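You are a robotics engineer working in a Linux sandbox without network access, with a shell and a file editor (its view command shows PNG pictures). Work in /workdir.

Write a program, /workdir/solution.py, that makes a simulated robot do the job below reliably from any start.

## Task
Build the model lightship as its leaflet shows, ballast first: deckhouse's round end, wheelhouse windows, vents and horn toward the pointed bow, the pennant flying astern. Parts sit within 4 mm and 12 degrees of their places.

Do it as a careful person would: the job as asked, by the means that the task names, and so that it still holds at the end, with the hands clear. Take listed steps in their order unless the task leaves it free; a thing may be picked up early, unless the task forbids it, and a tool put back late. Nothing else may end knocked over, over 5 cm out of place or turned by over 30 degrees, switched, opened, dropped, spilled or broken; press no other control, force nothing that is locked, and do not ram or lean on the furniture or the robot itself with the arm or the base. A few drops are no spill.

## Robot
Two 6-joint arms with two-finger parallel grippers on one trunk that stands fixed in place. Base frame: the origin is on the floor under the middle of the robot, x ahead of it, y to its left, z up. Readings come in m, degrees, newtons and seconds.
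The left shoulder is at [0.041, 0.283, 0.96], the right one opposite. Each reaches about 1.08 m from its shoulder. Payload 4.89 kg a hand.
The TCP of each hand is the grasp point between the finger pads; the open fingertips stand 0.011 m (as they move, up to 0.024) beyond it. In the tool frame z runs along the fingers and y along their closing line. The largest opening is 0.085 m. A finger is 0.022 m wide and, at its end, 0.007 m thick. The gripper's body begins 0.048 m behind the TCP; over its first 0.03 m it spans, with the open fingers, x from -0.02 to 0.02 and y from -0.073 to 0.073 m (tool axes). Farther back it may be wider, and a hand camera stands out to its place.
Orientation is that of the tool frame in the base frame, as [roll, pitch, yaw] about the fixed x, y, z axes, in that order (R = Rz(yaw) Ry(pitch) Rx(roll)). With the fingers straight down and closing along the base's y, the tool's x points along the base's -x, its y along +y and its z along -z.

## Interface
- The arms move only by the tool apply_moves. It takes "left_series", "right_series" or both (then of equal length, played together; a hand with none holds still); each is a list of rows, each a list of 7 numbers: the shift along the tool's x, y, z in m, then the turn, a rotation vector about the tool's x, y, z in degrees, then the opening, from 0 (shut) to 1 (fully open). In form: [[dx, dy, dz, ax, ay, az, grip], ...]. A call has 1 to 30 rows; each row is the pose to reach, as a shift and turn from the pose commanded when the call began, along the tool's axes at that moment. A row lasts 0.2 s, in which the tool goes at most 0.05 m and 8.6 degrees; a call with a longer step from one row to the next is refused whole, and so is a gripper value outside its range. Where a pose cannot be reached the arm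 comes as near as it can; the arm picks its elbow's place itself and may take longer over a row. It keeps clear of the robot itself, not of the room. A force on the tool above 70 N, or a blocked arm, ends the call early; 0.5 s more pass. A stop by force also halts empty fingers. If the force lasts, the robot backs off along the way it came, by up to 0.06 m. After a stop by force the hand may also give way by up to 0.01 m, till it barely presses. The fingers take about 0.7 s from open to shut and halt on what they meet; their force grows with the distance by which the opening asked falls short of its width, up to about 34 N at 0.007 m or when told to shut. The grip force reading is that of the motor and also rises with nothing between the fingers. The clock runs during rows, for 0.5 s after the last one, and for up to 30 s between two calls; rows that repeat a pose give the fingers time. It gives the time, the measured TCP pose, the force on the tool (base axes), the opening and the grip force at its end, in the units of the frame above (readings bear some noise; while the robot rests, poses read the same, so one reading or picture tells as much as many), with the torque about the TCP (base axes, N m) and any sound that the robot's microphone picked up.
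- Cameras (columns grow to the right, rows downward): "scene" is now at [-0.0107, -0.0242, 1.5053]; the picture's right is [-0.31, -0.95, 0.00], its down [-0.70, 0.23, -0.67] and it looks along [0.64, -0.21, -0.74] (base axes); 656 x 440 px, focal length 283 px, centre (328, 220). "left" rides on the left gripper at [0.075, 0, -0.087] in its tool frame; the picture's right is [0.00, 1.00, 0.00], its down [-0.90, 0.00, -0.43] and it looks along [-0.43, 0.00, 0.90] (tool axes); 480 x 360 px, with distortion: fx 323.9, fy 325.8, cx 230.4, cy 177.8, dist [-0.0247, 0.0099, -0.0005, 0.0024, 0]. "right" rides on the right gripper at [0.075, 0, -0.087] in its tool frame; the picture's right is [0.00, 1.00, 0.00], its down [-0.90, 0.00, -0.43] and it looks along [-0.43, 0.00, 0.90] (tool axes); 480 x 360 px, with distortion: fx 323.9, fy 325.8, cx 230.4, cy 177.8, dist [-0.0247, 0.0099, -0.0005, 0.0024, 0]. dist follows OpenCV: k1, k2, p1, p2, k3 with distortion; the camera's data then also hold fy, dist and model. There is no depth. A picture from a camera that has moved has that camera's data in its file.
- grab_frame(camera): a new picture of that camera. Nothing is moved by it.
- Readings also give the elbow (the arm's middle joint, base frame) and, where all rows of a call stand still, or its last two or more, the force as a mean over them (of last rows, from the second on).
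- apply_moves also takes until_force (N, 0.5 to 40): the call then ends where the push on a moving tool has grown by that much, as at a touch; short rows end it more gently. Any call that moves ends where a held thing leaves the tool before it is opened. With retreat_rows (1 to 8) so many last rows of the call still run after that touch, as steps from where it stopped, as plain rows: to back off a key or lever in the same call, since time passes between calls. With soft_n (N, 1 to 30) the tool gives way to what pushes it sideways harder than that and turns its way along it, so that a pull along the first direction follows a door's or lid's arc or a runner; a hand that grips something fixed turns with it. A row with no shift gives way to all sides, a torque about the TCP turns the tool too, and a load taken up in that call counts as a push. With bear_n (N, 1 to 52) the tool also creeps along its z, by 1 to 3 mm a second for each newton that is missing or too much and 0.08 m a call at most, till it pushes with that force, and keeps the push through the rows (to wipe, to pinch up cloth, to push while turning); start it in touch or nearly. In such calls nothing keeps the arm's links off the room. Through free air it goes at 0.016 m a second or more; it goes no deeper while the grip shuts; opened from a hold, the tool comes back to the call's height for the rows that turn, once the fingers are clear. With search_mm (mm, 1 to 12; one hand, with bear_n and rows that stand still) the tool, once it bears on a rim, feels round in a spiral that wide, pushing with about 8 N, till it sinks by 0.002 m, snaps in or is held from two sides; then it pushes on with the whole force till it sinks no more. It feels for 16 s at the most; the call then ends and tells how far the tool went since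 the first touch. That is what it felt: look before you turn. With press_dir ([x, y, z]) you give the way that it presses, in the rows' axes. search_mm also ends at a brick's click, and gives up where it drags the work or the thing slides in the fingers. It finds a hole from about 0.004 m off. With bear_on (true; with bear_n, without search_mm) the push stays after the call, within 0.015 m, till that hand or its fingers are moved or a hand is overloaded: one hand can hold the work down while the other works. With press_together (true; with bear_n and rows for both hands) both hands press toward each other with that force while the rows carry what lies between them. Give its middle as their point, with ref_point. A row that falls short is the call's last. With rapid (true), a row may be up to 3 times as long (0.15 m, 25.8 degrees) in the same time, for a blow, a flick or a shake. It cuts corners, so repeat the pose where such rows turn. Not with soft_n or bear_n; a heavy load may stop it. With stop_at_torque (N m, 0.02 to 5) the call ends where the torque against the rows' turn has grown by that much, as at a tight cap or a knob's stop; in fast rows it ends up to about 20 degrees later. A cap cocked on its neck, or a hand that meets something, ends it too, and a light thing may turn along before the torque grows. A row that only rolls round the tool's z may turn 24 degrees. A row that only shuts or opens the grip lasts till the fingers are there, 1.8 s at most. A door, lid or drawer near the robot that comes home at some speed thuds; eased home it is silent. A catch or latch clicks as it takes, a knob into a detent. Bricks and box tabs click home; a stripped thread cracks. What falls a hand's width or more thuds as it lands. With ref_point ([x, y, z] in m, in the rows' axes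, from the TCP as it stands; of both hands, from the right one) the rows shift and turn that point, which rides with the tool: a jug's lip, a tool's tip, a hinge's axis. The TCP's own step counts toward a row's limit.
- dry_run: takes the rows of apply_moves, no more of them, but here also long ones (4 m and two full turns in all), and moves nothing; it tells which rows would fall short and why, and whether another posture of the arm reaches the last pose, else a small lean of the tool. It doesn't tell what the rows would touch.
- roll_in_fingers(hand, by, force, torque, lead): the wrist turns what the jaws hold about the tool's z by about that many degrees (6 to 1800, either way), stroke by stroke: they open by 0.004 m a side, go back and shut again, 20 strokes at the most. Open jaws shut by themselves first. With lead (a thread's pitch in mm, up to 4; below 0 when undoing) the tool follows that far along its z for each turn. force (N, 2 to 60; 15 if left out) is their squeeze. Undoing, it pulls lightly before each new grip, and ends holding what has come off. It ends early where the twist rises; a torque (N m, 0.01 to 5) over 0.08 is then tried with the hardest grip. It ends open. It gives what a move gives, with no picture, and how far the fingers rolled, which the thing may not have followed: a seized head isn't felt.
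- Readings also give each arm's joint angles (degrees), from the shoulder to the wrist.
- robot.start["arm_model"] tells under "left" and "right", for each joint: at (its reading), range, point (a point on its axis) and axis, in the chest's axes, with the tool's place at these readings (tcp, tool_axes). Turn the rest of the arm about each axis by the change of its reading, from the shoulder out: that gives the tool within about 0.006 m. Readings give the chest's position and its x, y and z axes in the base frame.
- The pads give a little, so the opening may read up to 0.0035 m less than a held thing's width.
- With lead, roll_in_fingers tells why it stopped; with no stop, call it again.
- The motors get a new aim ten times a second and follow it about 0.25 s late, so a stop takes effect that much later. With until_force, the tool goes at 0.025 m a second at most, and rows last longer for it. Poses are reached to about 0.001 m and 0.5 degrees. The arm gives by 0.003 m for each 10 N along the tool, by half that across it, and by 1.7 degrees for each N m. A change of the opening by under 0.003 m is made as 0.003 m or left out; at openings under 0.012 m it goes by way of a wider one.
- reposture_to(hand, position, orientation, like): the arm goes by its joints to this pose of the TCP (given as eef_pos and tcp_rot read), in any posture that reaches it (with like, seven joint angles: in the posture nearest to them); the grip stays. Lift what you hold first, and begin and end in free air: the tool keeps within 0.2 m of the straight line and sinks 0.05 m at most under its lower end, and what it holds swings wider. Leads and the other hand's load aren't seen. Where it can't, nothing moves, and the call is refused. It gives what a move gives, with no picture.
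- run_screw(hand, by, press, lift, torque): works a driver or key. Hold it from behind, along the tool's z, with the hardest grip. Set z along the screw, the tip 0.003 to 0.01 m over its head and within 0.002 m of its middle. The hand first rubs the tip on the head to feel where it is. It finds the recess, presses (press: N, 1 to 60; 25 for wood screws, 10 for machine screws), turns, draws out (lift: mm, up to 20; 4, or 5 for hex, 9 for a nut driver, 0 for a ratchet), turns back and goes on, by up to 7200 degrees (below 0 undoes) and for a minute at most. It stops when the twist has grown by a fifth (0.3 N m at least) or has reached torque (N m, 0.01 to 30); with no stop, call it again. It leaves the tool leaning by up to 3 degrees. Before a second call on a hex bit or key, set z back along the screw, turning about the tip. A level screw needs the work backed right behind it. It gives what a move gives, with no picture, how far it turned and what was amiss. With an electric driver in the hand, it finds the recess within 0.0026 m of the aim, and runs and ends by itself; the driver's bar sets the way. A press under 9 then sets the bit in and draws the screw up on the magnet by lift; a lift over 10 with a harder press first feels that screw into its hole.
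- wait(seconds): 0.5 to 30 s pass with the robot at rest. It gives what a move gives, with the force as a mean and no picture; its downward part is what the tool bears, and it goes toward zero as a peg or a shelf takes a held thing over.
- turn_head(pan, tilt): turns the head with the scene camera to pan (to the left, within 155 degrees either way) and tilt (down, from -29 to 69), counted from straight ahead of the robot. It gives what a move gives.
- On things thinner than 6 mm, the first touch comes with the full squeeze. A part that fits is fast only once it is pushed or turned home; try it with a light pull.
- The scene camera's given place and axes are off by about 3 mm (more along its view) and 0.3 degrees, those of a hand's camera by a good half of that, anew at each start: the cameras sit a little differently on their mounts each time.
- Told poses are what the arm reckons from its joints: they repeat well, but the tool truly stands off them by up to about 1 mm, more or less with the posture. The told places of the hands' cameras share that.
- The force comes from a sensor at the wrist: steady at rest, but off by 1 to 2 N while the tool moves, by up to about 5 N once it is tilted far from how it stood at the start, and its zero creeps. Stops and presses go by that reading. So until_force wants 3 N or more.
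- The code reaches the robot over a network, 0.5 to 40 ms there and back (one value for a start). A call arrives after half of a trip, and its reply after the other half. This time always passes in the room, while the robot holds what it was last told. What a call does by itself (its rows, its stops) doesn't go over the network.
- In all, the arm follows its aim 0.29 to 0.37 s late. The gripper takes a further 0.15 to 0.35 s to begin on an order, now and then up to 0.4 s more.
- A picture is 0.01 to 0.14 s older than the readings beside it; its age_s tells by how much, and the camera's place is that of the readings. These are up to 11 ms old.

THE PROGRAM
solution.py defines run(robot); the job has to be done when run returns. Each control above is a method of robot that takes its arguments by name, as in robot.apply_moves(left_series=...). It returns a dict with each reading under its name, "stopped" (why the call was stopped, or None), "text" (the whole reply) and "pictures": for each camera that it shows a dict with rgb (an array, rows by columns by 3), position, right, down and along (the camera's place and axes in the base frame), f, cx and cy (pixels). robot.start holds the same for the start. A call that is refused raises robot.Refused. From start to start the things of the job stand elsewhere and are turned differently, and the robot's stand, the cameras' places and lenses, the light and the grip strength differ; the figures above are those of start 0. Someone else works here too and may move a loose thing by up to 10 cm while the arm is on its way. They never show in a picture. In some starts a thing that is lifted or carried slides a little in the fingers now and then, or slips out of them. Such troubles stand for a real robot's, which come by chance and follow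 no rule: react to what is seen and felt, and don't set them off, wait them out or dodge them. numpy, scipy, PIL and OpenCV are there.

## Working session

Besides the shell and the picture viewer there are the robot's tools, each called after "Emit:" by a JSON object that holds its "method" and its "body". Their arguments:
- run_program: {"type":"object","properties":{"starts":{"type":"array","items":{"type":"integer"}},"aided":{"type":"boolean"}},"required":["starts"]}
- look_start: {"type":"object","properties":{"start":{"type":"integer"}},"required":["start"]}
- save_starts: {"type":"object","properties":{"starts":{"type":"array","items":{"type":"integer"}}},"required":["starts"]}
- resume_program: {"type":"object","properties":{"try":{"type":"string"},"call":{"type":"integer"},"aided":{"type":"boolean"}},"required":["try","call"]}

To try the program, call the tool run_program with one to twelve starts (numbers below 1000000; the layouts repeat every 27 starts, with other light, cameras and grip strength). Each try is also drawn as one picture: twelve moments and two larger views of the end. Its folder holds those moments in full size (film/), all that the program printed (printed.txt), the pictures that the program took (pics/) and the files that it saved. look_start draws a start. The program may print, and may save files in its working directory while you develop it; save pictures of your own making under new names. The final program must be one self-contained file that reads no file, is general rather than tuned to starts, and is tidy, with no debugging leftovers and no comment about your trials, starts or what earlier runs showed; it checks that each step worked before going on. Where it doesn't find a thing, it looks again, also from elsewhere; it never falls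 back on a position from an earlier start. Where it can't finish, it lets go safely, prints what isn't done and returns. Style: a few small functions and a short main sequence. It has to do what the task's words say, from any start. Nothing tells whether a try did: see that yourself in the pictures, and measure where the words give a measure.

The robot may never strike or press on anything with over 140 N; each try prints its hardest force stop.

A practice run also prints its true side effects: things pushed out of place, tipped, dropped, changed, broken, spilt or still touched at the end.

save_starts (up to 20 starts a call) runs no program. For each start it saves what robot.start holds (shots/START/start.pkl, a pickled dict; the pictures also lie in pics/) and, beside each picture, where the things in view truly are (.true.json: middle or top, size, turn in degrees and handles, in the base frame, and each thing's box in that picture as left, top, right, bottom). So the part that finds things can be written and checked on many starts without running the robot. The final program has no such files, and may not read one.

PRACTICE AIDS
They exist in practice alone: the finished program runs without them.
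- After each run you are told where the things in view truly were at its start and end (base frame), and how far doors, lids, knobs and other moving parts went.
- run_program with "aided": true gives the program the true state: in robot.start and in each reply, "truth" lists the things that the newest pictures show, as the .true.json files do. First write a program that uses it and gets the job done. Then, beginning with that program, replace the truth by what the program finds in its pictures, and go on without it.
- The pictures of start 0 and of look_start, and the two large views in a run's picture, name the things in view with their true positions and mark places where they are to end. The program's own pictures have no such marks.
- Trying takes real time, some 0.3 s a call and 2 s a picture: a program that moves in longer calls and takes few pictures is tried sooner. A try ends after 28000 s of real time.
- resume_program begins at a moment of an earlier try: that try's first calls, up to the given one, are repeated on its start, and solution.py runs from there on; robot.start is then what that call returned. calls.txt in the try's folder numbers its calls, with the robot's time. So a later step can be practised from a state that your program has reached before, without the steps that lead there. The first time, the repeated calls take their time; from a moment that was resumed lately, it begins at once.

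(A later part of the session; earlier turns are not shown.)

View /tmp/m.png

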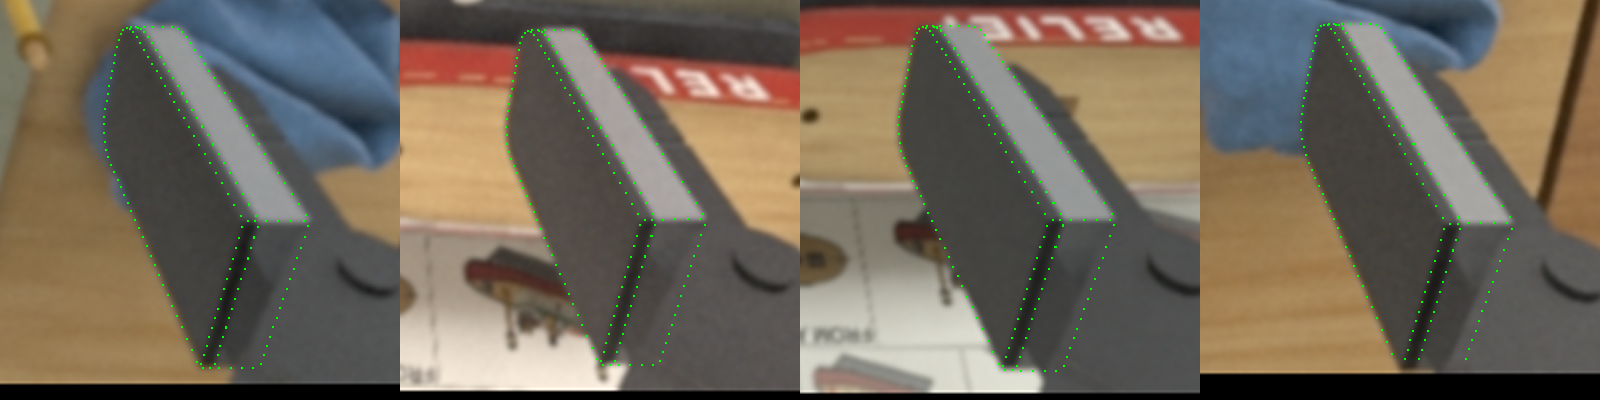

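```bash
cd /workdir && ls && wc -l src/* dev/* && cat src/a_geometry.py src/b_shapes.py
```

```text
dev
pics
runs
shots
solution.py
src
start0
tab.py
     69 src/a_geometry.py
    100 src/b_shapes.py
    118 src/d_vision.py
     49 src/e_arm.py
      0 dev/__pycache__
     36 dev/collect.py
     16 dev/crops.py
     16 dev/kin.py
     67 dev/lib.py
     10 dev/mont.py
     33 dev/mv.py
     28 dev/ortho.py
     37 dev/pmodels.py
    579 totalwc: dev/__pycache__: Is a directory
```

```bash
cd /workdir && cat src/d_vision.py src/e_arm.py dev/lib.py dev/pmodels.py; cat /tmp/f2.py
```

```text
# ---------------------------------------------------------------- pictures

class View:
    """A picture with its camera, and the fingers that stand in it."""

    def __init__(self, picture, correction=np.eye(4), fingers=()):
        self.image = cv2.GaussianBlur(picture['rgb'].astype(np.float32), (0, 0), 0.7)
        self.pose = shift(*picture['position'])
        self.pose[:3, :3] = Rotation.from_matrix(
            np.column_stack([picture['right'], picture['down'], picture['along']])).as_matrix()
        self.pose = self.pose @ correction
        self.eye, self.fingers = self.pose[:3, 3], list(fingers)
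        self.focal = np.array([picture['f'], picture.get('fy', picture['f'])])
        self.centre = np.array([picture['cx'], picture['cy']])
        self.distortion = picture.get('dist', np.zeros(5))[:4]
        self.size = np.array(self.image.shape[1::-1])

    def local(self, points):
        return (points - self.eye) @ self.pose[:3, :3]

    def project(self, points):
        local = self.local(points)
        flat = local[..., :2] / np.maximum(local[..., 2:], 0.01)
        k1, k2, p1, p2 = self.distortion
        square = np.sum(flat ** 2, -1, keepdims=True)
        bent = flat * (1 + k1 * square + k2 * square ** 2 + 2 * (flat @ [[p2], [p1]])) + square * (p2, p1)
        return bent * self.focal + self.centre

    def shows(self, points, others=()):
        """Which points are in the picture and not behind a finger or another thing."""
        pixels = self.project(points)
        inside = np.all((pixels > 4) & (pixels < self.size - 5), -1)
        return inside & ~hidden(self.eye, points, self.fingers + list(others))


def hidden(eye, points, things):
    """Which points lie behind one of the things, given as (shape, pose)."""
    rays, distance = unit(points - eye), length(points - eye)
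    blocked = np.zeros(len(points), bool)
    for shape, pose in things:
        near = length(np.cross(rays, moved(pose, shape.middle) - eye)) < shape.radius
        if near.any():
            met, _ = shape.cast(moved(inverse(pose), eye), rays[near] @ pose[:3, :3])
            blocked[near] |= met < distance[near] - 1.5 * MM
    return blocked


def sample(image, pixels):
    pixels = pixels.astype(np.float32)
    return cv2.remap(image, pixels[..., 0], pixels[..., 1], cv2.INTER_LINEAR, borderMode=cv2.BORDER_REPLICATE)


# ---------------------------------------------------------------- measuring by edges

class Edges:
    """A model's edges in one view, with the steps in colour that lie across each of them."""

    def __init__(self, view, shape, pose, reach, others):
        points, tangents, weights, _ = shape.outline(moved(inverse(pose), view.eye))
        keep = view.shows(moved(pose, points), others)
        self.view, self.points, self.weights = view, points[keep], weights[keep]
        self.start = view.project(moved(pose, self.points))
        along = unit(view.project(moved(pose, self.points + 0.1 * MM * tangents[keep])) - self.start)
        self.normals = along[:, ::-1] * (1, -1)
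        if not keep.any():
            return
        self.pixel = np.median(view.local(moved(pose, self.points))[:, 2]) / view.focal[0]
        half = int(2 * reach / self.pixel) + 6
        steps = np.arange(-half, half + 1) / 2
        line = self.start[:, None] + steps[:, None] * self.normals[:, None]
        colours = sum(sample(view.image, line + k * along[:, None]) for k in (-1, 0, 1)) / 3
        slope = length(colours[:, 4:] - colours[:, :-4])
        before, here, after = slope[:, :-2], slope[:, 1:-1], slope[:, 2:]
        peak = (here > before) & (here >= after)
        self.offsets = steps[3:-3] + peak * (after - before) / np.maximum(8 * here - 4 * (before + after), 1e-6)
        contrast = here / (colours[:, 3:-3].mean(2) + 40)
        self.strengths = peak * contrast ** 2 / (contrast ** 2 + 0.15 ** 2) * (1 + np.minimum(contrast, 1)) / 2

    def match(self, pose, spread):
        """How far each edge lies from the steps near it (pixels), and how well they back it."""
        at = np.sum((self.view.project(moved(pose, self.points)) - self.start) * self.normals, 1)
        gaps = self.offsets - at[:, None]
        shares = self.strengths * np.exp(-0.5 * (gaps / max(spread / self.pixel, 0.8)) ** 2)
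        total = shares.sum(1) + 0.1
        return (shares * gaps).sum(1) / (total - 0.1 + 1e-9), 1 - 0.1 / total

    def rates(self, pose, pivot):
        """How many pixels each edge moves across itself for a shift or turn of the model."""
        points = moved(pose, self.points)
        local = self.view.local(points)
        depthwise = -np.sum(self.normals * local[:, :2], 1, keepdims=True) / local[:, 2:]
        rate = np.hstack([self.normals, depthwise]) * self.view.focal[0] / local[:, 2:] @ self.view.pose[:3, :3].T
        return np.hstack([rate, np.cross(points - pivot, rate)])


def fit(shape, pose, views, slack, others=(), spreads=(2, 1, 0.5, 0.3), frame=np.eye(4)):
    """Moves a model onto the edges in the views; returns its pose and the share of edges found.

    slack tells how far it may be off the given pose: mm along and degrees about the frame's axes.
    """
    first, axes = pose, np.kron(np.eye(2), frame[:3, :3])
    stiffness = axes @ np.diag((np.array(slack) * np.repeat([MM, np.pi / 180], 3)) ** -2.0) @ axes.T
    for spread in np.array(spreads) * MM:
        seen = [e for e in (Edges(view, shape, pose, 2.5 * spread, others) for view in views) if len(e.points)]
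        for _ in range(6):
            pivot = moved(pose, shape.middle)
            drift = np.append(pivot - moved(first, shape.middle), rotation_vector(pose @ inverse(first)))
            normal, pull, found, total = stiffness.copy(), -stiffness @ drift, 0, 1e-9
            for edges in seen:
                gaps, backing = edges.match(pose, spread)
                rates = edges.rates(pose, pivot)
                weighted = rates.T * edges.weights * backing
                normal, pull = normal + weighted @ rates, pull + weighted @ gaps
                found, total = found + edges.weights @ backing, total + edges.weights.sum()
            pose = nudged(pose, np.linalg.solve(normal, pull), pivot)
    return pose, found / total


# ---------------------------------------------------------------- arms

SHOULDER = np.array([0.06, 0.42, 0.96])
UPPER_ARM, FOREARM, WRIST_ASIDE, WRIST_LINK, HAND = 0.425, 0.392, 0.134, 0.1, 0.242
JOINT_RANGE = np.array([[-70, -30, 14, 25, 28, -172], [80, 100, 148, 215, 152, 172]])
MAX_OPENING = 0.085
DOWN = turn('y', 180)


def solve_joints(sign, pose):
    """Joint angles for a tool pose, elbow up; sign is 1 for the left arm, -1 for the right."""
    x, y, z = pose[:3, :3].T
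    wrist = pose[:3, 3] - HAND * z - SHOULDER * (1, sign, 1)
    aside = np.arcsin(min(1, WRIST_ASIDE / np.hypot(*wrist[:2])))
    pan = np.arctan2(wrist[1], wrist[0]) + sign * aside
    out, across = np.array([[np.cos(pan), np.sin(pan), 0], [-np.sin(pan), np.cos(pan), 0]])
    link = unit(np.cross(z, across))
    ahead, above = (wrist - WRIST_LINK * link) @ out, wrist[2] - WRIST_LINK * link[2]
    bend = (ahead ** 2 + above ** 2 - UPPER_ARM ** 2 - FOREARM ** 2) / (2 * UPPER_ARM * FOREARM)
    elbow = np.arccos(np.clip(bend, -1, 1))
    lift = np.arctan2(ahead, above) - np.arctan2(FOREARM * np.sin(elbow), UPPER_ARM + FOREARM * bend)
    pitch = lift + elbow + np.arctan2(link[2], link @ out)
    swing = np.arccos(np.clip(-sign * z @ across, -1, 1))
    return np.degrees([-sign * pan, lift, elbow, pitch, swing, sign * np.arctan2(-y @ link, -x @ link)])


def arm_chain(sign, joints):
    """The tool pose, and points along the arm from the elbow to the wrist."""
    pan, lift, elbow, pitch, swing, roll = np.radians(joints)
    out = np.array([np.cos(pan), -sign * np.sin(pan), 0])
    up = np.array([0, 0, 1.0])
    across = np.cross(up, out)
    upper, fore, link = (np.sin(a) * out + np.cos(a) * up
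                         for a in (lift, lift + elbow, lift + elbow - pitch + np.pi / 2))
    first = SHOULDER * (1, sign, 1) + UPPER_ARM * upper
    second = first + FOREARM * fore
    third = second - sign * WRIST_ASIDE * across
    wrist = third + WRIST_LINK * link
    z = np.sin(swing) * np.cross(across, link) - sign * np.cos(swing) * across
    x = -np.cos(roll) * link + sign * np.sin(roll) * np.cross(z, link)
    pose = shift(*(wrist + HAND * z))
    pose[:3, :3] = np.column_stack([x, np.cross(z, x), z])
    return pose, np.vstack([np.linspace(first, second, 5), third, wrist, wrist + 0.06 * z])


def in_range(joints):
    return bool(np.all((JOINT_RANGE[0] <= joints) & (joints <= JOINT_RANGE[1])))


import glob
_src=''.join(open(f).read() for f in sorted(glob.glob('/workdir/src/*.py')))
open('/tmp/_lib.py','w').write(_src)
exec(compile(_src,'/tmp/_lib.py','exec'))
np.set_printoptions(precision=2,suppress=True,linewidth=160)
def overlay(view,items,S=320,r=None,at=None,flip=False,text=''):
    shape,pose=items[0]
    c=moved(pose,shape.middle) if at is None else at
    uv=view.project(c); r=r or shape.radius*1.15*view.focal[0]/view.local(c)[2]; k=S/2/r
    s=-1 if flip else 1
    M=np.array([[s*k,0,S/2-s*k*uv[0]],[0,s*k,S/2-s*k*uv[1]]])
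    im=cv2.warpAffine(np.clip(255*(view.image[...,::-1]/255)**0.75,0,255).astype('u1'),M,(S,S),flags=cv2.INTER_CUBIC)
    for (shape,pose),col in zip(items,[(0,255,0),(255,0,255),(255,255,0)]+[(0,255,255)]*30):
        p,t,w,m=shape.outline(moved(inverse(pose),view.eye)); P=moved(pose,p)
        if not len(P): continue
        ok=view.shows(P)
        for q,ww in zip(view.project(P)[ok]@M[:,:2].T+M[:,2],w[ok]):
            x,y=int(round(q[0])),int(round(q[1]))
            if 0<=x<S-1 and 0<=y<S-1: im[y:y+1+(S>300),x:x+1+(S>300)]=col
    cv2.putText(im,text,(3,12),0,0.42,(0,255,255),1)
    return im
def sheet(ims,cols=6,path='/tmp/m.png'):
    S=ims[0].shape[0]; M=np.zeros((S*((len(ims)+cols-1)//cols),S*cols,3),np.uint8)
    for k,i in enumerate(ims): M[k//cols*S:k//cols*S+S,k%cols*S:k%cols*S+S]=i
    cv2.imwrite(path,M)
def tcp_of(r,side):
    return shift(*r[side+'_eef_pos'])@turn('xyz',r[side+'_tcp_rot'])
def fit_params(make,params,obs,sigma,rounds=5,slack=(3,3,3,5,5,5),spreads=(1,0.7,0.5,0.4,0.3,0.3,0.3,0.3),spacing=1.5,prior=None):
    """obs: list of [pose,views,others,slack]; joint GN over params with poses eliminated"""
    names=list(params); p=np.array([params[n] for n in names],float); p0=p.copy()
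    for it in range(rounds):
        sp=spreads[it]*MM
        shape=Shape(make(**dict(zip(names,p))),spacing)
        alts=[]
        for k in range(len(p)):
            q=p.copy(); q[k]+=0.05; alts.append(make(**dict(zip(names,q))))
        base=make(**dict(zip(names,p))); V=np.vstack([s[1] for s in base])*MM; dV=np.array([(np.vstack([s[1] for s in a])*MM-V)/0.05 for a in alts])
        # displacement field of edge samples via segment end points
        segs=[];off=0
        for s in base:
            h=ConvexHull(s[1]*MM)
            for f,c in np.ndindex(h.neighbors.shape):
                nn=h.equations[[f,h.neighbors[f,c]],:3]
                if f<h.neighbors[f,c] and nn[0]@nn[1]<0.9999:
                    i,j=np.delete(h.simplices[f],c); cnt=int(np.ceil(length(h.points[j]-h.points[i])/(spacing*MM)))
                    segs+=[(off+i,off+j,(a+.5)/cnt) for a in range(cnt)]
            off+=len(s[1])
        segs=np.array(segs); I=segs[:,0].astype(int);J=segs[:,1].astype(int);A=segs[:,2:]
        dE=dV[:,I]*(1-A)+dV[:,J]*A
        from scipy.spatial import cKDTree
        tree=cKDTree(shape.edge)
        N=np.eye(len(p))/sigma**2; g=(p0-p)/sigma**2; sc=[]
        for o in obs:
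            if len(o)<5: o.append(o[0].copy())
            o[0],s_=fit(shape,o[0],o[1],o[3],o[2],spreads=(sp/MM*2,sp/MM)); sc.append(s_)
            n=np.zeros((6+len(p),)*2); b=np.zeros(6+len(p)); piv=moved(o[0],shape.middle)
            st=(np.array(o[3])*np.repeat([MM,np.pi/180],3))**-2.0
            n[:6,:6]+=np.diag(st); b[:6]-=st*np.append(piv-moved(o[4],shape.middle),rotation_vector(o[0]@inverse(o[4])))
            for v in o[1]:
                e=Edges(v,shape,o[0],2.5*sp,o[2])
                if not len(e.points): continue
                gaps,bk=e.match(o[0],sp); r=e.rates(o[0],piv); idx=tree.query(e.points)[1]
                Jp=np.einsum('kij,ij->ik',dE[:,idx]@o[0][:3,:3].T,r[:,:3]); Jf=np.hstack([r,Jp]); w=Jf.T*e.weights*bk
                n+=w@Jf; b+=w@gaps
            K=n[6:,:6]@np.linalg.inv(n[:6,:6]); N+=n[6:,6:]-K@n[:6,6:]; g+=b[6:]-K@b[:6]
        p=p+np.linalg.solve(N,g)
    return dict(zip(names,p.round(2).tolist())),np.sqrt(np.diag(np.linalg.inv(N))),np.array(sc)
# parametric models for measuring
from lib import *
FORWARD=turn('y',90); ACROSS=turn('x',90)
def ballast(L=30,W=13,H=32,c=1.5,cb=1.5):
    return [('grey',np.vstack([box('',L,W,(cb,H-c))[1],box('',L-c,W-c,(cb,H))[1],box('',L-cb,W-cb,(0,H-c))[1]]))]
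def deckhouse(L=85,W=25,H=30,x0=60,x1=59,x2=28,x3=5,x4=-18,x5=-55,s1=15,s2=9,s3=13,s5=17,g=0.6,dx=-8.5,dw=5.7,pz=18.5,pr=3,p0=-64,pp=21):
    o=[(-L,-W),(-L,W)]+[(x0+(L-x0)*np.cos(a),W*np.sin(a)) for a in np.radians(np.arange(-90,91,30))]
    return [prism('white',o,(1,0),(1,H-g)),prism('green',o,(1,H-g),(1,H)),socket(x1,H,s1,s1),socket(x2,H,s2,s2),socket(x3,H,s3),socket(x4,H,s2,s2),socket(x5,H,s5,s2),
      box('brown',(dx-dw,dx+dw),W+.1,(2,24))]+[put(lathe('pane',(pr,-W-.1),(pr,W+.1),sides=8),p0+pp*k,0,pz,ACROSS) for k in range(6)]
def vent(p=4,d=10,fr=7,fh=2,r=6,hz=30,mx=8,mr=9,r2=7.6,x2=1,r3=6,x3=-3.5,xb=-6.3,rr=7.7):
    return [peg(p,p,d),lathe('white',(fr,0),(fr,fh),(r,fh+1.5)),lathe('white',(r,1),(r,hz)),put(lathe('white',(mr,mx),(r2,x2),(r3,x3),(2.5,xb)),0,0,hz,FORWARD),put(lathe('red',(rr,mx-1),(rr,mx+.1)),0,0,hz,FORWARD)]
def wheelhouse(p=7,d=12,bx=16,by=18,h=26,rx=18,ry=20,H=36,s=8.7,ww=4,wp=10.4,w0=14,w1=22.5,sx=7.5,sp=10,dw=5.5,d0=1,d1=22):
    return [peg(p,p,d),box('white',bx,by,(0,h)),box('brown',rx,ry,(h,H)),socket(0,H,s,s),box('brown',(-bx-.1,0),dw,(d0,d1))]+[box('pane',(0,bx+.1),(y-ww,y+ww),(w0,w1)) for y in(-wp,0,wp)]+[box('pane',(x-ww,x+ww),by+.1,(w0,w1)) for x in(sx,sx-sp)]
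def funnel(p=6,d=12,fr=11.5,fh=2,r=10.5,b=47,H=60,tr=11.2,rz=31):
    return [lathe('wood',(p,0),(p,1.5-d),(p-1,-d)),lathe('yellow',(fr,0),(fr,fh),(r,fh+2)),lathe('yellow',(r,1),(r,b)),lathe('black',(r,b),(tr,H))]
def horn(p=4,d=8,c=6,h=12,z=17,r=4.5,x0=-8,x1=6,x2=14,r2=6,x3=20,r3=9,ri=7.5):
    return [peg(p,p,d,'brass'),box('brass',c,c,(0,h))]+[put(s,0,0,z,FORWARD) for s in(lathe('brass',(r,x0),(r,x1)),lathe('brass',(r,x1),(r2,x2)),lathe('brass',(r2,x2),(r3,x3)),lathe('black',(ri,x3-.5),(ri,x3+.1)))]
def windlass(p=6,d=12,bx=11,by=13,bh=3,cx=8,c0=9,c1=12,H=25,z=17.5,r=6,gr=8,g0=5,g1=7):
    return [peg(p,p,d),box('black',bx,by,(0,bh)),box('black',cx,(c0,c1),(bh,H)),box('black',cx,(-c1,-c0),(bh,H))]+[put(s,0,0,z,ACROSS) for s in(lathe('brass',(r,-c0),(r,c0)),lathe('green',(gr,g0),(gr,g1)),lathe('green',(gr,-g0),(gr,-g1)))]
def skylight(p=6,d=12,bx=16,by=14,h=12,rx=17,ry=15,H=20,x0=2.5,x1=13.5,y0=3,y1=12):
    panes=[('pane',np.array([(sx*x,sy*y,H-(H-h)*y/ry+t) for x in(x0,x1) for y in(y0,y1) for t in(-.5,.3)])) for sx in(1,-1) for sy in(1,-1)]
    return [peg(p,p,d),box('brown',bx,by,(0,h)),('brown',np.array([(x,y,z) for x in(-rx,rx) for y,z in((-ry,h),(ry,h),(0,H))]))]+panes
def lifeboat(px=8,py=4,d=12,cx=13,cy=7,ch=4,L=24,W=10.3,h=15.5,H=19.6,k=19,rl=20,m=9,mz=8,ml=22,e=2):
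    t=np.linspace(-1,1,11)
    def ring(L,W,z): return [(L*a,s*W*(1-abs(a)**e),z) for a in t for s in(1,-1)]
    return [peg(px,py,d),box('brown',cx,cy,(0,ch)),('white',np.array(ring(L,W,h)+ring(ml,m,mz)+[(k,0,ch-.5),(-k,0,ch-.5)])),('orange',np.array(ring(L,W,h)+[(rl,0,H),(-rl,0,H)]))]
def pennant(p=4,d=10,b=6,h=16,r=1.8,H=64,br=2.4,fx=34,f0=42.5,f1=58.5,fz=50.5):
    return [peg(p,p,d),box('white',b,b,(0,h)),lathe('wood',(r,h),(r,H-3),sides=10),lathe('brass',(1,H-2*br),(br,H-1.4*br),(br,H-.6*br),(1,H),sides=10),('blue',np.array([(x,y,z) for x,z in((-r,f0),(-r,f1),(-fx,fz)) for y in(-.6,.6)]))]
def mast(p=5,d=18,cr=7,ch=4,r=6,r2=5.8,t0=101,t1=105,tr=7.5,H=115,pr=4):
    return [lathe('wood',(p,0),(p,1.5-d),(p-1,-d)),lathe('brass',(cr,0),(cr,ch)),lathe('yellow',(r,ch),(r2,t0)),lathe('brass',(tr,t0),(tr,t1)),lathe('wood',(pr,t1),(pr,H-1.5),(pr-1,H))]
def lantern(r=11.5,h=12,g=10,h2=25,cr=12,h3=27,r4=4,h4=33,H=37,r5=2,s=4.6):
    return [lathe('black',(r,0),(r,h)),lathe('lens',(g,h),(g,h2)),lathe('black',(cr,h2),(cr,h3),(r4,h4)),lathe('black',(r4,h4),(r5,H),sides=10)]
PM={'ballast block':ballast,'deckhouse':deckhouse,'cowl vent':vent,'wheelhouse':wheelhouse,'ship funnel':funnel,'fog horn':horn,'windlass':windlass,'skylight':skylight,'lifeboat':lifeboat,'blue pennant':pennant,'mast':mast,'masthead lantern':lantern}
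if __name__=='__main__':
    import time
    for n,f in PM.items():
        t=time.time(); s=Shape(f()); t1=time.time(); o=s.outline(np.array([.1,.05,.1])); print(n,(s.high-s.low)*1000,len(s.planes),len(s.edge),len(s.skin),len(o[0]),round(t1-t,3),round(time.time()-t1,4))
import sys,pickle; sys.path.insert(0,'dev')
from lib import *
def pads(y0=42.6,y1=44.3,y2=49.5,tip=11,top=-26.5,X=11,r=5,X0=11):
    def o(X): return [(s*X,top) for s in(1,-1)]+[(s*(X-r+r*np.cos(a)),tip-r+r*np.sin(a)) for s in(1,-1) for a in np.radians([0,30,60,90])]
    return [(m,np.array([(x,s*y,z) for x,z in o(X_) for y in ys])) for s in(1,-1) for m,ys,X_ in(('black',(y0,y1),X0),('pad',(y1,y2),X))]
link=Shape([box('black',(-12,8),(s*45,s*80),(-50,-26.6)) for s in(1,-1)],5)
P=dict(y0=42.6,y1=44.3,y2=49.5,tip=11,top=-26.5,X=11,r=5,X0=11)
for rep in range(2):
  S=Shape(pads(**P)); obs=[]; Ts=[]
  for st in list(range(29))+[54]:
    d=pickle.load(open(f'shots/{st}/start.pkl','rb'))
    for side in('left','right'):
        v=View(d['pictures'][side]); T=tcp_of(d,side)
        res=[fit(S,T@shift(x*MM,0,z*MM),[v],(4,4,4,.2,.2,.2),spreads=(2,1,.4)) for x in(-1.5,1.5) for z in(-2,2)]
        p,s=max(res,key=lambda r:r[1]); obs.append([p,[v],[(link,p)],(3,3,3,.2,.2,.2),T]); Ts.append(T)
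  P,sd,sc=fit_params(pads,P,obs,2.0,4,spreads=(.5,.4,.3,.3))
  off=np.array([np.append((inverse(T)@o[0])[:3,3]*1000,np.degrees(rotation_vector(inverse(T)@o[0]))) for T,o in zip(Ts,obs)])
  print(P,sd,np.sort(sc)[:8],sc.mean()); print('left',off[::2].mean(0),off[::2].std(0),'right',off[1::2].mean(0),off[1::2].std(0))
S=Shape(pads(**P))
sheet([overlay(o[1][0],[(S,o[0])],400,75,moved(o[0],np.array([0,.046,-.012]))) for o in [obs[i] for i in np.argsort(sc)[[0,1,2,30]]]],4)
```

```bash
cd /workdir && cat src/a_geometry.py src/b_shapes.py dev/collect.py dev/mv.py dev/ortho.py; ls runs runs/010_start0
```

```text
"""Builds the model lightship from its kit, in the order of the leaflet.

Every part is described by a few convex solids. These models are fitted to the hand
cameras' pictures (colours to find a part, edges to measure it) and also serve to
choose grasps and paths that keep the hand clear of everything else.
"""
from dataclasses import dataclass, field
from functools import cached_property
from itertools import product

import cv2
import numpy as np
from scipy.spatial import ConvexHull
from scipy.spatial.transform import Rotation

MM = 0.001


# ---------------------------------------------------------------- poses (4 x 4 matrices)

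def shift(x=0.0, y=0.0, z=0.0):
    pose = np.eye(4)
    pose[:3, 3] = x, y, z
    return pose


def turn(axes, degrees):
    """Rotation about fixed axes, in the order given."""
    pose = np.eye(4)
    pose[:3, :3] = Rotation.from_euler(axes, degrees, degrees=True).as_matrix()
    return pose


def nudged(pose, step, pivot):
    """The pose shifted by step[:3] and turned by the rotation vector step[3:] about a pivot."""
    change = np.eye(4)
    change[:3, :3] = Rotation.from_rotvec(step[3:]).as_matrix()
    change[:3, 3] = pivot + step[:3] - change[:3, :3] @ pivot
    return change @ pose


def inverse(pose):
    return np.linalg.inv(pose)


def moved(pose, points):
    return points @ pose[:3, :3].T + pose[:3, 3]


def rotation_vector(pose):
    return Rotation.from_matrix(pose[..., :3, :3]).as_rotvec()


def length(vectors):
    return np.linalg.norm(vectors, axis=-1)


def unit(vectors):
    return vectors / np.maximum(length(vectors), 1e-12)[..., None]


def angle(a, b):
    return np.degrees(np.arccos(np.clip(np.sum(unit(a) * unit(b), -1), -1, 1)))


def heading(vector):
    return np.degrees(np.arctan2(vector[1], vector[0]))


# ---------------------------------------------------------------- shapes (given in mm)

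MATERIALS = ('mat', 'wood', 'white', 'black', 'grey', 'brass', 'yellow', 'orange', 'red',
             'brown', 'blue', 'green', 'pane', 'hole', 'pad', 'lens')


def box(material, x, y, z):
    """A solid is its material and its corner points. A single number is a half width."""
    spans = [(-s, s) if np.isscalar(s) else s for s in (x, y, z)]
    return material, np.array(list(product(*spans)), float)


def prism(material, outline, *levels):
    """The outline repeated at (scale, z) levels."""
    return material, np.array([(s * x, s * y, z) for s, z in levels for x, y in outline], float)


def lathe(material, *levels, sides=20):
    """A round solid about z, from (radius, z) levels."""
    around = (np.arange(sides) + 0.5) * 2 * np.pi / sides
    return prism(material, 1.006 * np.column_stack([np.cos(around), np.sin(around)]), *levels)


def put(solid, x=0.0, y=0.0, z=0.0, turned=np.eye(4)):
    return solid[0], moved(shift(x, y, z) @ turned, solid[1])


def peg(x, y, depth, material='wood'):
    outline = list(product((-x, x), (-y, y)))
    return prism(material, outline, (1, 0), (1, 1.5 - depth), (1 - 1 / min(x, y), -depth))


def socket(x, z, long, wide=None, y=0.0):
    """The dark mouth of a square socket, or of a round one if no width is given."""
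    if wide is None:
        return put(lathe('hole', (long / 2, -0.5), (long / 2, 0.05)), x, y, z)
    return put(box('hole', long / 2, wide / 2, (-0.5, 0.05)), x, y, z)


class Shape:
    """A union of convex solids, with points along its edges and over its faces (in m)."""

    def __init__(self, solids, spacing=1.5):
        hulls = [ConvexHull(points * MM) for _, points in solids]
        planes = [h.equations[np.unique(h.equations.round(5), axis=0, return_index=True)[1]] for h in hulls]
        self.planes = np.vstack(planes).astype(np.float32)
        self.first_plane = np.cumsum([0] + [len(p) for p in planes[:-1]])
        self.materials = np.array([MATERIALS.index(name) for name, _ in solids])
        self.corners = np.vstack([h.points[h.vertices] for h in hulls])
        self.low, self.high = self.corners.min(0), self.corners.max(0)
        self.middle, self.radius = (self.low + self.high) / 2, length(self.high - self.low) / 2
        samples = [sample for h in hulls for sample in edge_samples(h, spacing * MM)]
        self.edge, self.tangent, self.sides, self.weight = map(np.array, zip(*samples))
        self.skin = np.vstack([self.corners, self.edge[::2]] + [face_samples(h, 4 * MM) for h in hulls])

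    def cast(self, origins, rays):
        """Distance and material of what each ray meets first (inf and -1 for nothing)."""
        slope = rays.astype(np.float32) @ self.planes[:, :3].T + np.float32(1e-12)
        reach = -(origins.astype(np.float32) @ self.planes[:, :3].T + self.planes[:, 3]) / slope
        enter = np.maximum.reduceat(np.where(slope < 0, reach, -np.inf), self.first_plane, 1)
        leave = np.minimum.reduceat(np.where(slope > 0, reach, np.inf), self.first_plane, 1)
        enter[(enter > leave) | (enter < 0)] = np.inf
        distance = enter.min(1)
        return distance, np.where(distance < np.inf, self.materials[enter.argmin(1)], -1)

    def outline(self, eye):
        """The edges that show from the eye: points, tangents, weights, materials on both sides."""
        facing = np.einsum('ijk,ik->ij', self.sides, eye - self.edge) > 0
        sharp = np.sum(self.sides[:, 0] * self.sides[:, 1], 1) < 0.7
        chosen = (facing[:, 0] != facing[:, 1]) | (facing[:, 0] & sharp)
        points, tangents, weights = self.edge[chosen], self.tangent[chosen], self.weight[chosen]
        rays, distance = unit(points - eye), length(points - eye)
        aside = np.cross(rays, tangents)
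        (near_a, a), (near_b, b) = (self.cast(eye, unit(points + s * unit(aside) - eye))
                                    for s in (0.3 * MM, -0.3 * MM))
        shows = np.abs(np.minimum(near_a, near_b) - distance) < 2.5 * MM
        crease = facing[chosen].all(1) | (np.minimum(near_a, near_b) + 5 * MM < np.maximum(near_a, near_b))
        weights = weights * length(aside) * shows * np.where(a != b, 1, 0.25 * crease)
        keep = weights > 0
        return points[keep], tangents[keep], weights[keep], np.column_stack([a, b])[keep]


def edge_samples(hull, spacing):
    for facet, corner in np.ndindex(hull.neighbors.shape):
        normals = hull.equations[[facet, hull.neighbors[facet, corner]], :3]
        if facet < hull.neighbors[facet, corner] and normals[0] @ normals[1] < 0.9999:
            start, end = hull.points[np.delete(hull.simplices[facet], corner)]
            count = int(np.ceil(length(end - start) / spacing))
            for share in (np.arange(count) + 0.5) / count:
                yield start + share * (end - start), unit(end - start), normals, length(end - start) / count / spacing


def face_samples(hull, spacing):
    a, b, c = hull.points[hull.simplices].transpose(1, 0, 2)
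    areas = length(np.cross(b - a, c - a))
    random = np.random.default_rng(0)
    facets = random.choice(len(areas), int(hull.area / spacing ** 2) + 1, p=areas / areas.sum())
    return np.einsum('ij,ijk->ik', random.dirichlet((1, 1, 1), len(facets)), hull.points[hull.simplices[facets]])


import sys,os,time,pickle
sys.path.insert(0,'/workdir/dev')
from mv import *
import lib
def run(robot):
    A={'left':Arm(robot,'left'),'right':Arm(robot,'right')}
    truth=robot.start['truth']
    ms=sorted([t for t in truth if t['name']=='mast'],key=lambda t:t['centre'][1])
    yaw=ms[0]['yaw']; H=lib.turn('z',yaw); H[:2,3]=np.array(ms[1]['centre'][:2])-H[:2,:2]@[-0.37,-0.12]
    out=[]
    def snap(a,tag):
        robot.wait(seconds=0.5); r=robot.wait(seconds=0.5) if False else None
        f=robot.grab_frame(camera=a.side); out.append(dict(tag=tag,side=a.side,pic=f['pictures'][a.side],truth=f['truth'],p=a.p,R=a.R))
    def look(a,tg,d,az,el,tag):
        R=down(az)@Rot.from_euler('y',-(64.5-el),degrees=True).as_matrix()
        p=np.array(tg)-R@np.array([-0.43,0,0.903])*d-R@np.array([0.075,0,-0.087])
        T=np.eye(4);T[:3,:3]=R;T[:3,3]=p
        if not lib.in_range(lib.solve_joints(1 if a.side=='left' else -1,T)): print('skip',tag,az,el); return
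        a.go(p,R); snap(a,tag)
    A['left'].go([0.35,0.55,1.1]); A['right'].go([0.35,-0.55,1.1])
    robot.turn_head(pan=0,tilt=45); f=robot.grab_frame(camera='scene'); out.append(dict(tag='scene',side='scene',pic=f['pictures']['scene'],truth=f['truth']))
    for side,sg in(('left',-1),('right',1)):
        a=A[side]
        for x,y,el in [(.42,-.17,80),(.25,-.17,80),(.08,-.17,80),(.08,-.04,62),(.2,.07,66),(.4,.07,66)]:
            look(a,lib.moved(H,np.array([sg*x,y,0.746])),0.33,yaw+90,el,'survey')
        for x,az,el in [(.12,0,80),(.12,-70,65),(.12,70,65),(0,0,55)]:
            look(a,lib.moved(H,np.array([sg*x,0,0.83])),0.22,yaw+90+az,el,'hull')
        a.go([0.5,-sg*0.4,1.05],down(0))
        for t in truth:
            if 'size' not in t or 'lightship' in t['name']: continue
            c=np.array(t['centre'])
            if (lib.moved(lib.inverse(H),c)[0]>0)!=(sg>0): continue
            for az,el in [(0,80),(-60,58),(60,58)]:
                look(a,c,0.235 if t['name']!='deckhouse' else 0.26,az,el,t['name'])
        a.go([0.35,-sg*0.55,1.1],down(0))
    pickle.dump(dict(H=H,views=out,start=robot.start),open('data.pkl','wb'))
import numpy as np, time
from scipy.spatial.transform import Rotation as Rot
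def rpy(a): return Rot.from_euler('xyz',a,degrees=True).as_matrix()
class Arm:
    def __init__(s,robot,side):
        s.robot=robot; s.side=side; s.r=robot.start; s.sync(robot.start); s.g=robot.start[side+'_grip_width']/0.085; s.g=min(s.g,1)
    def sync(s,r):
        s.p=np.array(r[s.side+'_eef_pos']); s.R=rpy(r[s.side+'_tcp_rot'])
    def go(s,p,R=None,g=None,step=0.045,astep=8,hold=0,**kw):
        R=s.R if R is None else R; g=s.g if g is None else g
        p=np.array(p,float)
        d=s.R.T@(p-s.p); w=Rot.from_matrix(s.R.T@R).as_rotvec(degrees=True)
        n=int(max(1,np.ceil(np.linalg.norm(d)/step),np.ceil(np.linalg.norm(w)/astep)))
        if n>28:
            s.go((s.p+p)/2,s.R@Rot.from_rotvec(w/2,degrees=True).as_matrix(),g,step,astep)
            return s.go(p,R,g,step,astep,hold,**kw)
        rows=[[*(d*k/n),*(w*k/n),g] for k in range(1,n+1)]
        rows+=[rows[-1]]*hold
        rows=[[float(x) for x in r] for r in rows]
        r=s.robot.apply_moves(**{s.side+'_series':rows},**kw)
        s.r=r; s.g=g
        s.p=p; s.R=R
        if r['stopped'] or np.linalg.norm(np.array(r[s.side+'_eef_pos'])-p)>0.004:
            print('stopped',r['stopped'],p,r[s.side+'_eef_pos']); s.sync(r); s.bad=getattr(s,'bad',0)+1; assert s.bad<8
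        return r
    def look(s,target,dist,az=0,el=64.5):
        # camera looks at target; az = heading of the view, el = down angle
        R=down(az)@Rot.from_euler('y',-(64.5-el),degrees=True).as_matrix()
        along=R@np.array([-0.43,0,0.903])
        cam=np.array(target)-along*dist
        s.go(cam-R@np.array([0.075,0,-0.087]),R)
        return s.robot.grab_frame(camera=s.side)['pictures'][s.side]
def down(az): return Rot.from_euler('z',az,degrees=True).as_matrix()@np.diag([-1.,1,-1])
import sys,pickle,cv2,numpy as np
V=pickle.load(open(sys.argv[1],'rb')); names=sys.argv[2].split(','); tags=sys.argv[3].split(',')
def proj(p,X):
    d=X-p['position']; z=d@p['along']; x=d@p['right']/z; y=d@p['down']/z
    k1,k2,p1,p2,_=p['dist']; r=x*x+y*y; g=1+k1*r+k2*r*r
    return p['cx']+p['f']*(x*g+2*p1*x*y+p2*(r+2*x*x)),p['cy']+p['fy']*(y*g+2*p2*x*y+p1*(r+2*y*y))
ims=[];S=int(sys.argv[4]) if len(sys.argv)>4 else 480
for t,tag,T,G,w,p,tr in V:
    if not any(n in t['name'] for n in names) or tag not in tags: continue
    c=T[:3,3]; h=max(max(t['size'])*0.62,0.028)
    v=c-p['position']; v/=np.linalg.norm(v)
    e1=np.cross(v,[0,0,1]); e1/=np.linalg.norm(e1); e2=np.cross(e1,v) if tag in('own','under') else np.array([0,0,1.])
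    a=np.linspace(-h,h,S); X=c+a[None,:,None]*e1-a[:,None,None]*e2
    u,vv=proj(p,X); im=cv2.remap(p['rgb'][...,::-1].copy(),u.astype('f4'),vv.astype('f4'),cv2.INTER_CUBIC)
    for k in range(-100,101,5):
        q=int(round((k/1000+h)/(2*h)*(S-1)))
        if 0<=q<S:
            L=12 if k%10==0 else 6
            cv2.line(im,(0,q),(L,q),(0,255,255)); cv2.line(im,(q,S-L),(q,S),(0,255,255))
            if k%10==0:
                cv2.putText(im,str(-k),(14,q+4),0,0.35,(0,255,255)); cv2.putText(im,str(k),(q-8,S-15),0,0.35,(0,255,255))
            for k2 in range(-100,101,5):
                q2=int(round((k2/1000+h)/(2*h)*(S-1))); cv2.circle(im,(q,q2),0 if (k%10 or k2%10) else 1,(255,255,0),-1)
    cv2.putText(im,f"{t['name']} {tag} {S/2/h/1000:.2f}px/mm",(40,12),0,0.45,(0,255,255),1); ims.append(im)
cols=1920//S
M=np.zeros((S*((len(ims)+cols-1)//cols),S*cols,3),np.uint8)
for k,i in enumerate(ims): M[k//cols*S:k//cols*S+S,k%cols*S:k%cols*S+S]=i
cv2.imwrite('/tmp/m.png',M)
runs:
002_start1
004_start1
005_start1
006_start10
007_start24
008_start24
009_start2
010_start0
010_start4
010_start5
010_start6

runs/010_start0:
calls.txt
data.pkl
film
film.png
pics
printed.txt
solution.py
```

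View /workdir/start0/pics/000_scene.png

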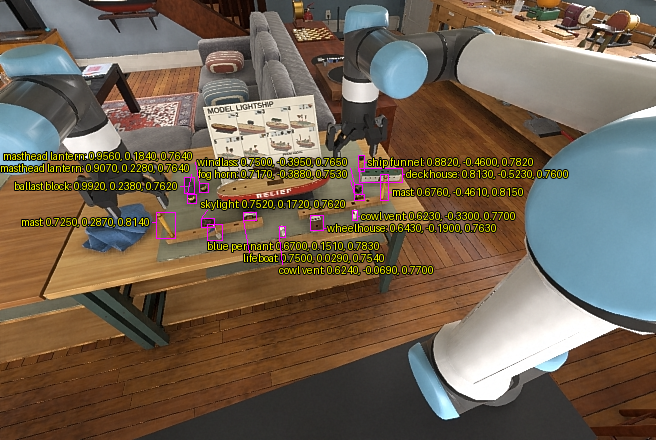

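```bash
cd /workdir && cat > /tmp/a.py <<'E'
import sys,pickle; sys.path.insert(0,'dev')
from lib import *
d=pickle.load(open('runs/010_start0/data.pkl','rb'))
V=d['views']
print([(v['tag'],v['side']) for v in V][:24])
ims=[v['pic']['rgb'][::-1,::-1,::-1] for v in V if v['tag'] in('survey','hull')]
M=np.zeros((360*5,480*4,3),'u1')
for k,i in enumerate(ims[:20]): M[k//4*360:k//4*360+360,k%4*480:k%4*480+480]=i
cv2.imwrite('/tmp/m.png',M)
for t in d['start']['truth']: print(t)
E
python3 /tmp/a.py
```

```text
[('scene', 'scene'), ('survey', 'left'), ('survey', 'left'), ('survey', 'left'), ('survey', 'left'), ('survey', 'left'), ('survey', 'left'), ('hull', 'left'), ('hull', 'left'), ('hull', 'left'), ('blue pennant', 'left'), ('blue pennant', 'left'), ('blue pennant', 'left'), ('skylight', 'left'), ('skylight', 'left'), ('skylight', 'left'), ('mast', 'left'), ('mast', 'left'), ('mast', 'left'), ('lifeboat', 'left'), ('lifeboat', 'left'), ('lifeboat', 'left'), ('cowl vent', 'left'), ('cowl vent', 'left')]
{'name': 'ballast block', 'centre': [0.992, 0.238, 0.762], 'size': [0.06, 0.026, 0.032], 'yaw': 5.0, 'tilt': 0, 'foot_top_z': [0.746, 0.778]}
{'name': 'deckhouse', 'centre': [0.813, -0.523, 0.76], 'size': [0.17, 0.05, 0.03], 'yaw': -102.0, 'tilt': 4, 'foot_top_z': [0.74, 0.781]}
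{'name': 'blue pennant', 'centre': [0.67, 0.151, 0.783], 'size': [0.04, 0.012, 0.074], 'yaw': -54.0, 'tilt': 0, 'foot_top_z': [0.746, 0.82]}
{'name': 'skylight', 'centre': [0.752, 0.172, 0.762], 'size': [0.034, 0.03, 0.032], 'yaw': 57.0, 'tilt': 0, 'foot_top_z': [0.746, 0.778]}
{'name': 'mast', 'centre': [0.725, 0.287, 0.814], 'size': [0.016, 0.016, 0.133], 'yaw': -94.0, 'tilt': 0, 'foot_top_z': [0.748, 0.881]}
{'name': 'lifeboat', 'centre': [0.75, 0.029, 0.754], 'size': [0.048, 0.021, 0.032], 'yaw': -102.0, 'tilt': 77, 'foot_top_z': [0.74, 0.767]}
{'name': 'cowl vent', 'centre': [0.624, -0.069, 0.77], 'size': [0.015, 0.018, 0.049], 'yaw': 10.0, 'tilt': 0, 'foot_top_z': [0.746, 0.795]}
{'name': 'ship funnel', 'centre': [0.882, -0.46, 0.782], 'size': [0.023, 0.023, 0.072], 'yaw': 153.0, 'tilt': 0, 'foot_top_z': [0.746, 0.818]}
{'name': 'cowl vent', 'centre': [0.623, -0.33, 0.77], 'size': [0.015, 0.018, 0.049], 'yaw': 115.0, 'tilt': 0, 'foot_top_z': [0.746, 0.795]}
{'name': 'wheelhouse', 'centre': [0.643, -0.19, 0.763], 'size': [0.036, 0.04, 0.048], 'yaw': -4.0, 'tilt': 86, 'foot_top_z': [0.743, 0.783]}
{'name': 'mast', 'centre': [0.676, -0.461, 0.815], 'size': [0.016, 0.016, 0.133], 'yaw': -94.0, 'tilt': 0, 'foot_top_z': [0.748, 0.881]}
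{'name': 'fog horn', 'centre': [0.717, -0.388, 0.753], 'size': [0.028, 0.018, 0.034], 'yaw': 151.0, 'tilt': 90, 'foot_top_z': [0.743, 0.764]}
{'name': 'windlass', 'centre': [0.75, -0.395, 0.765], 'size': [0.022, 0.026, 0.037], 'yaw': -61.0, 'tilt': 0, 'foot_top_z': [0.746, 0.783]}
{'name': 'masthead lantern', 'centre': [0.907, 0.228, 0.764], 'size': [0.024, 0.024, 0.037], 'yaw': -147.0, 'tilt': 0, 'foot_top_z': [0.746, 0.783]}
{'name': 'masthead lantern', 'centre': [0.956, 0.184, 0.764], 'size': [0.024, 0.024, 0.037], 'yaw': 155.0, 'tilt': 0, 'foot_top_z': [0.746, 0.783]}
```

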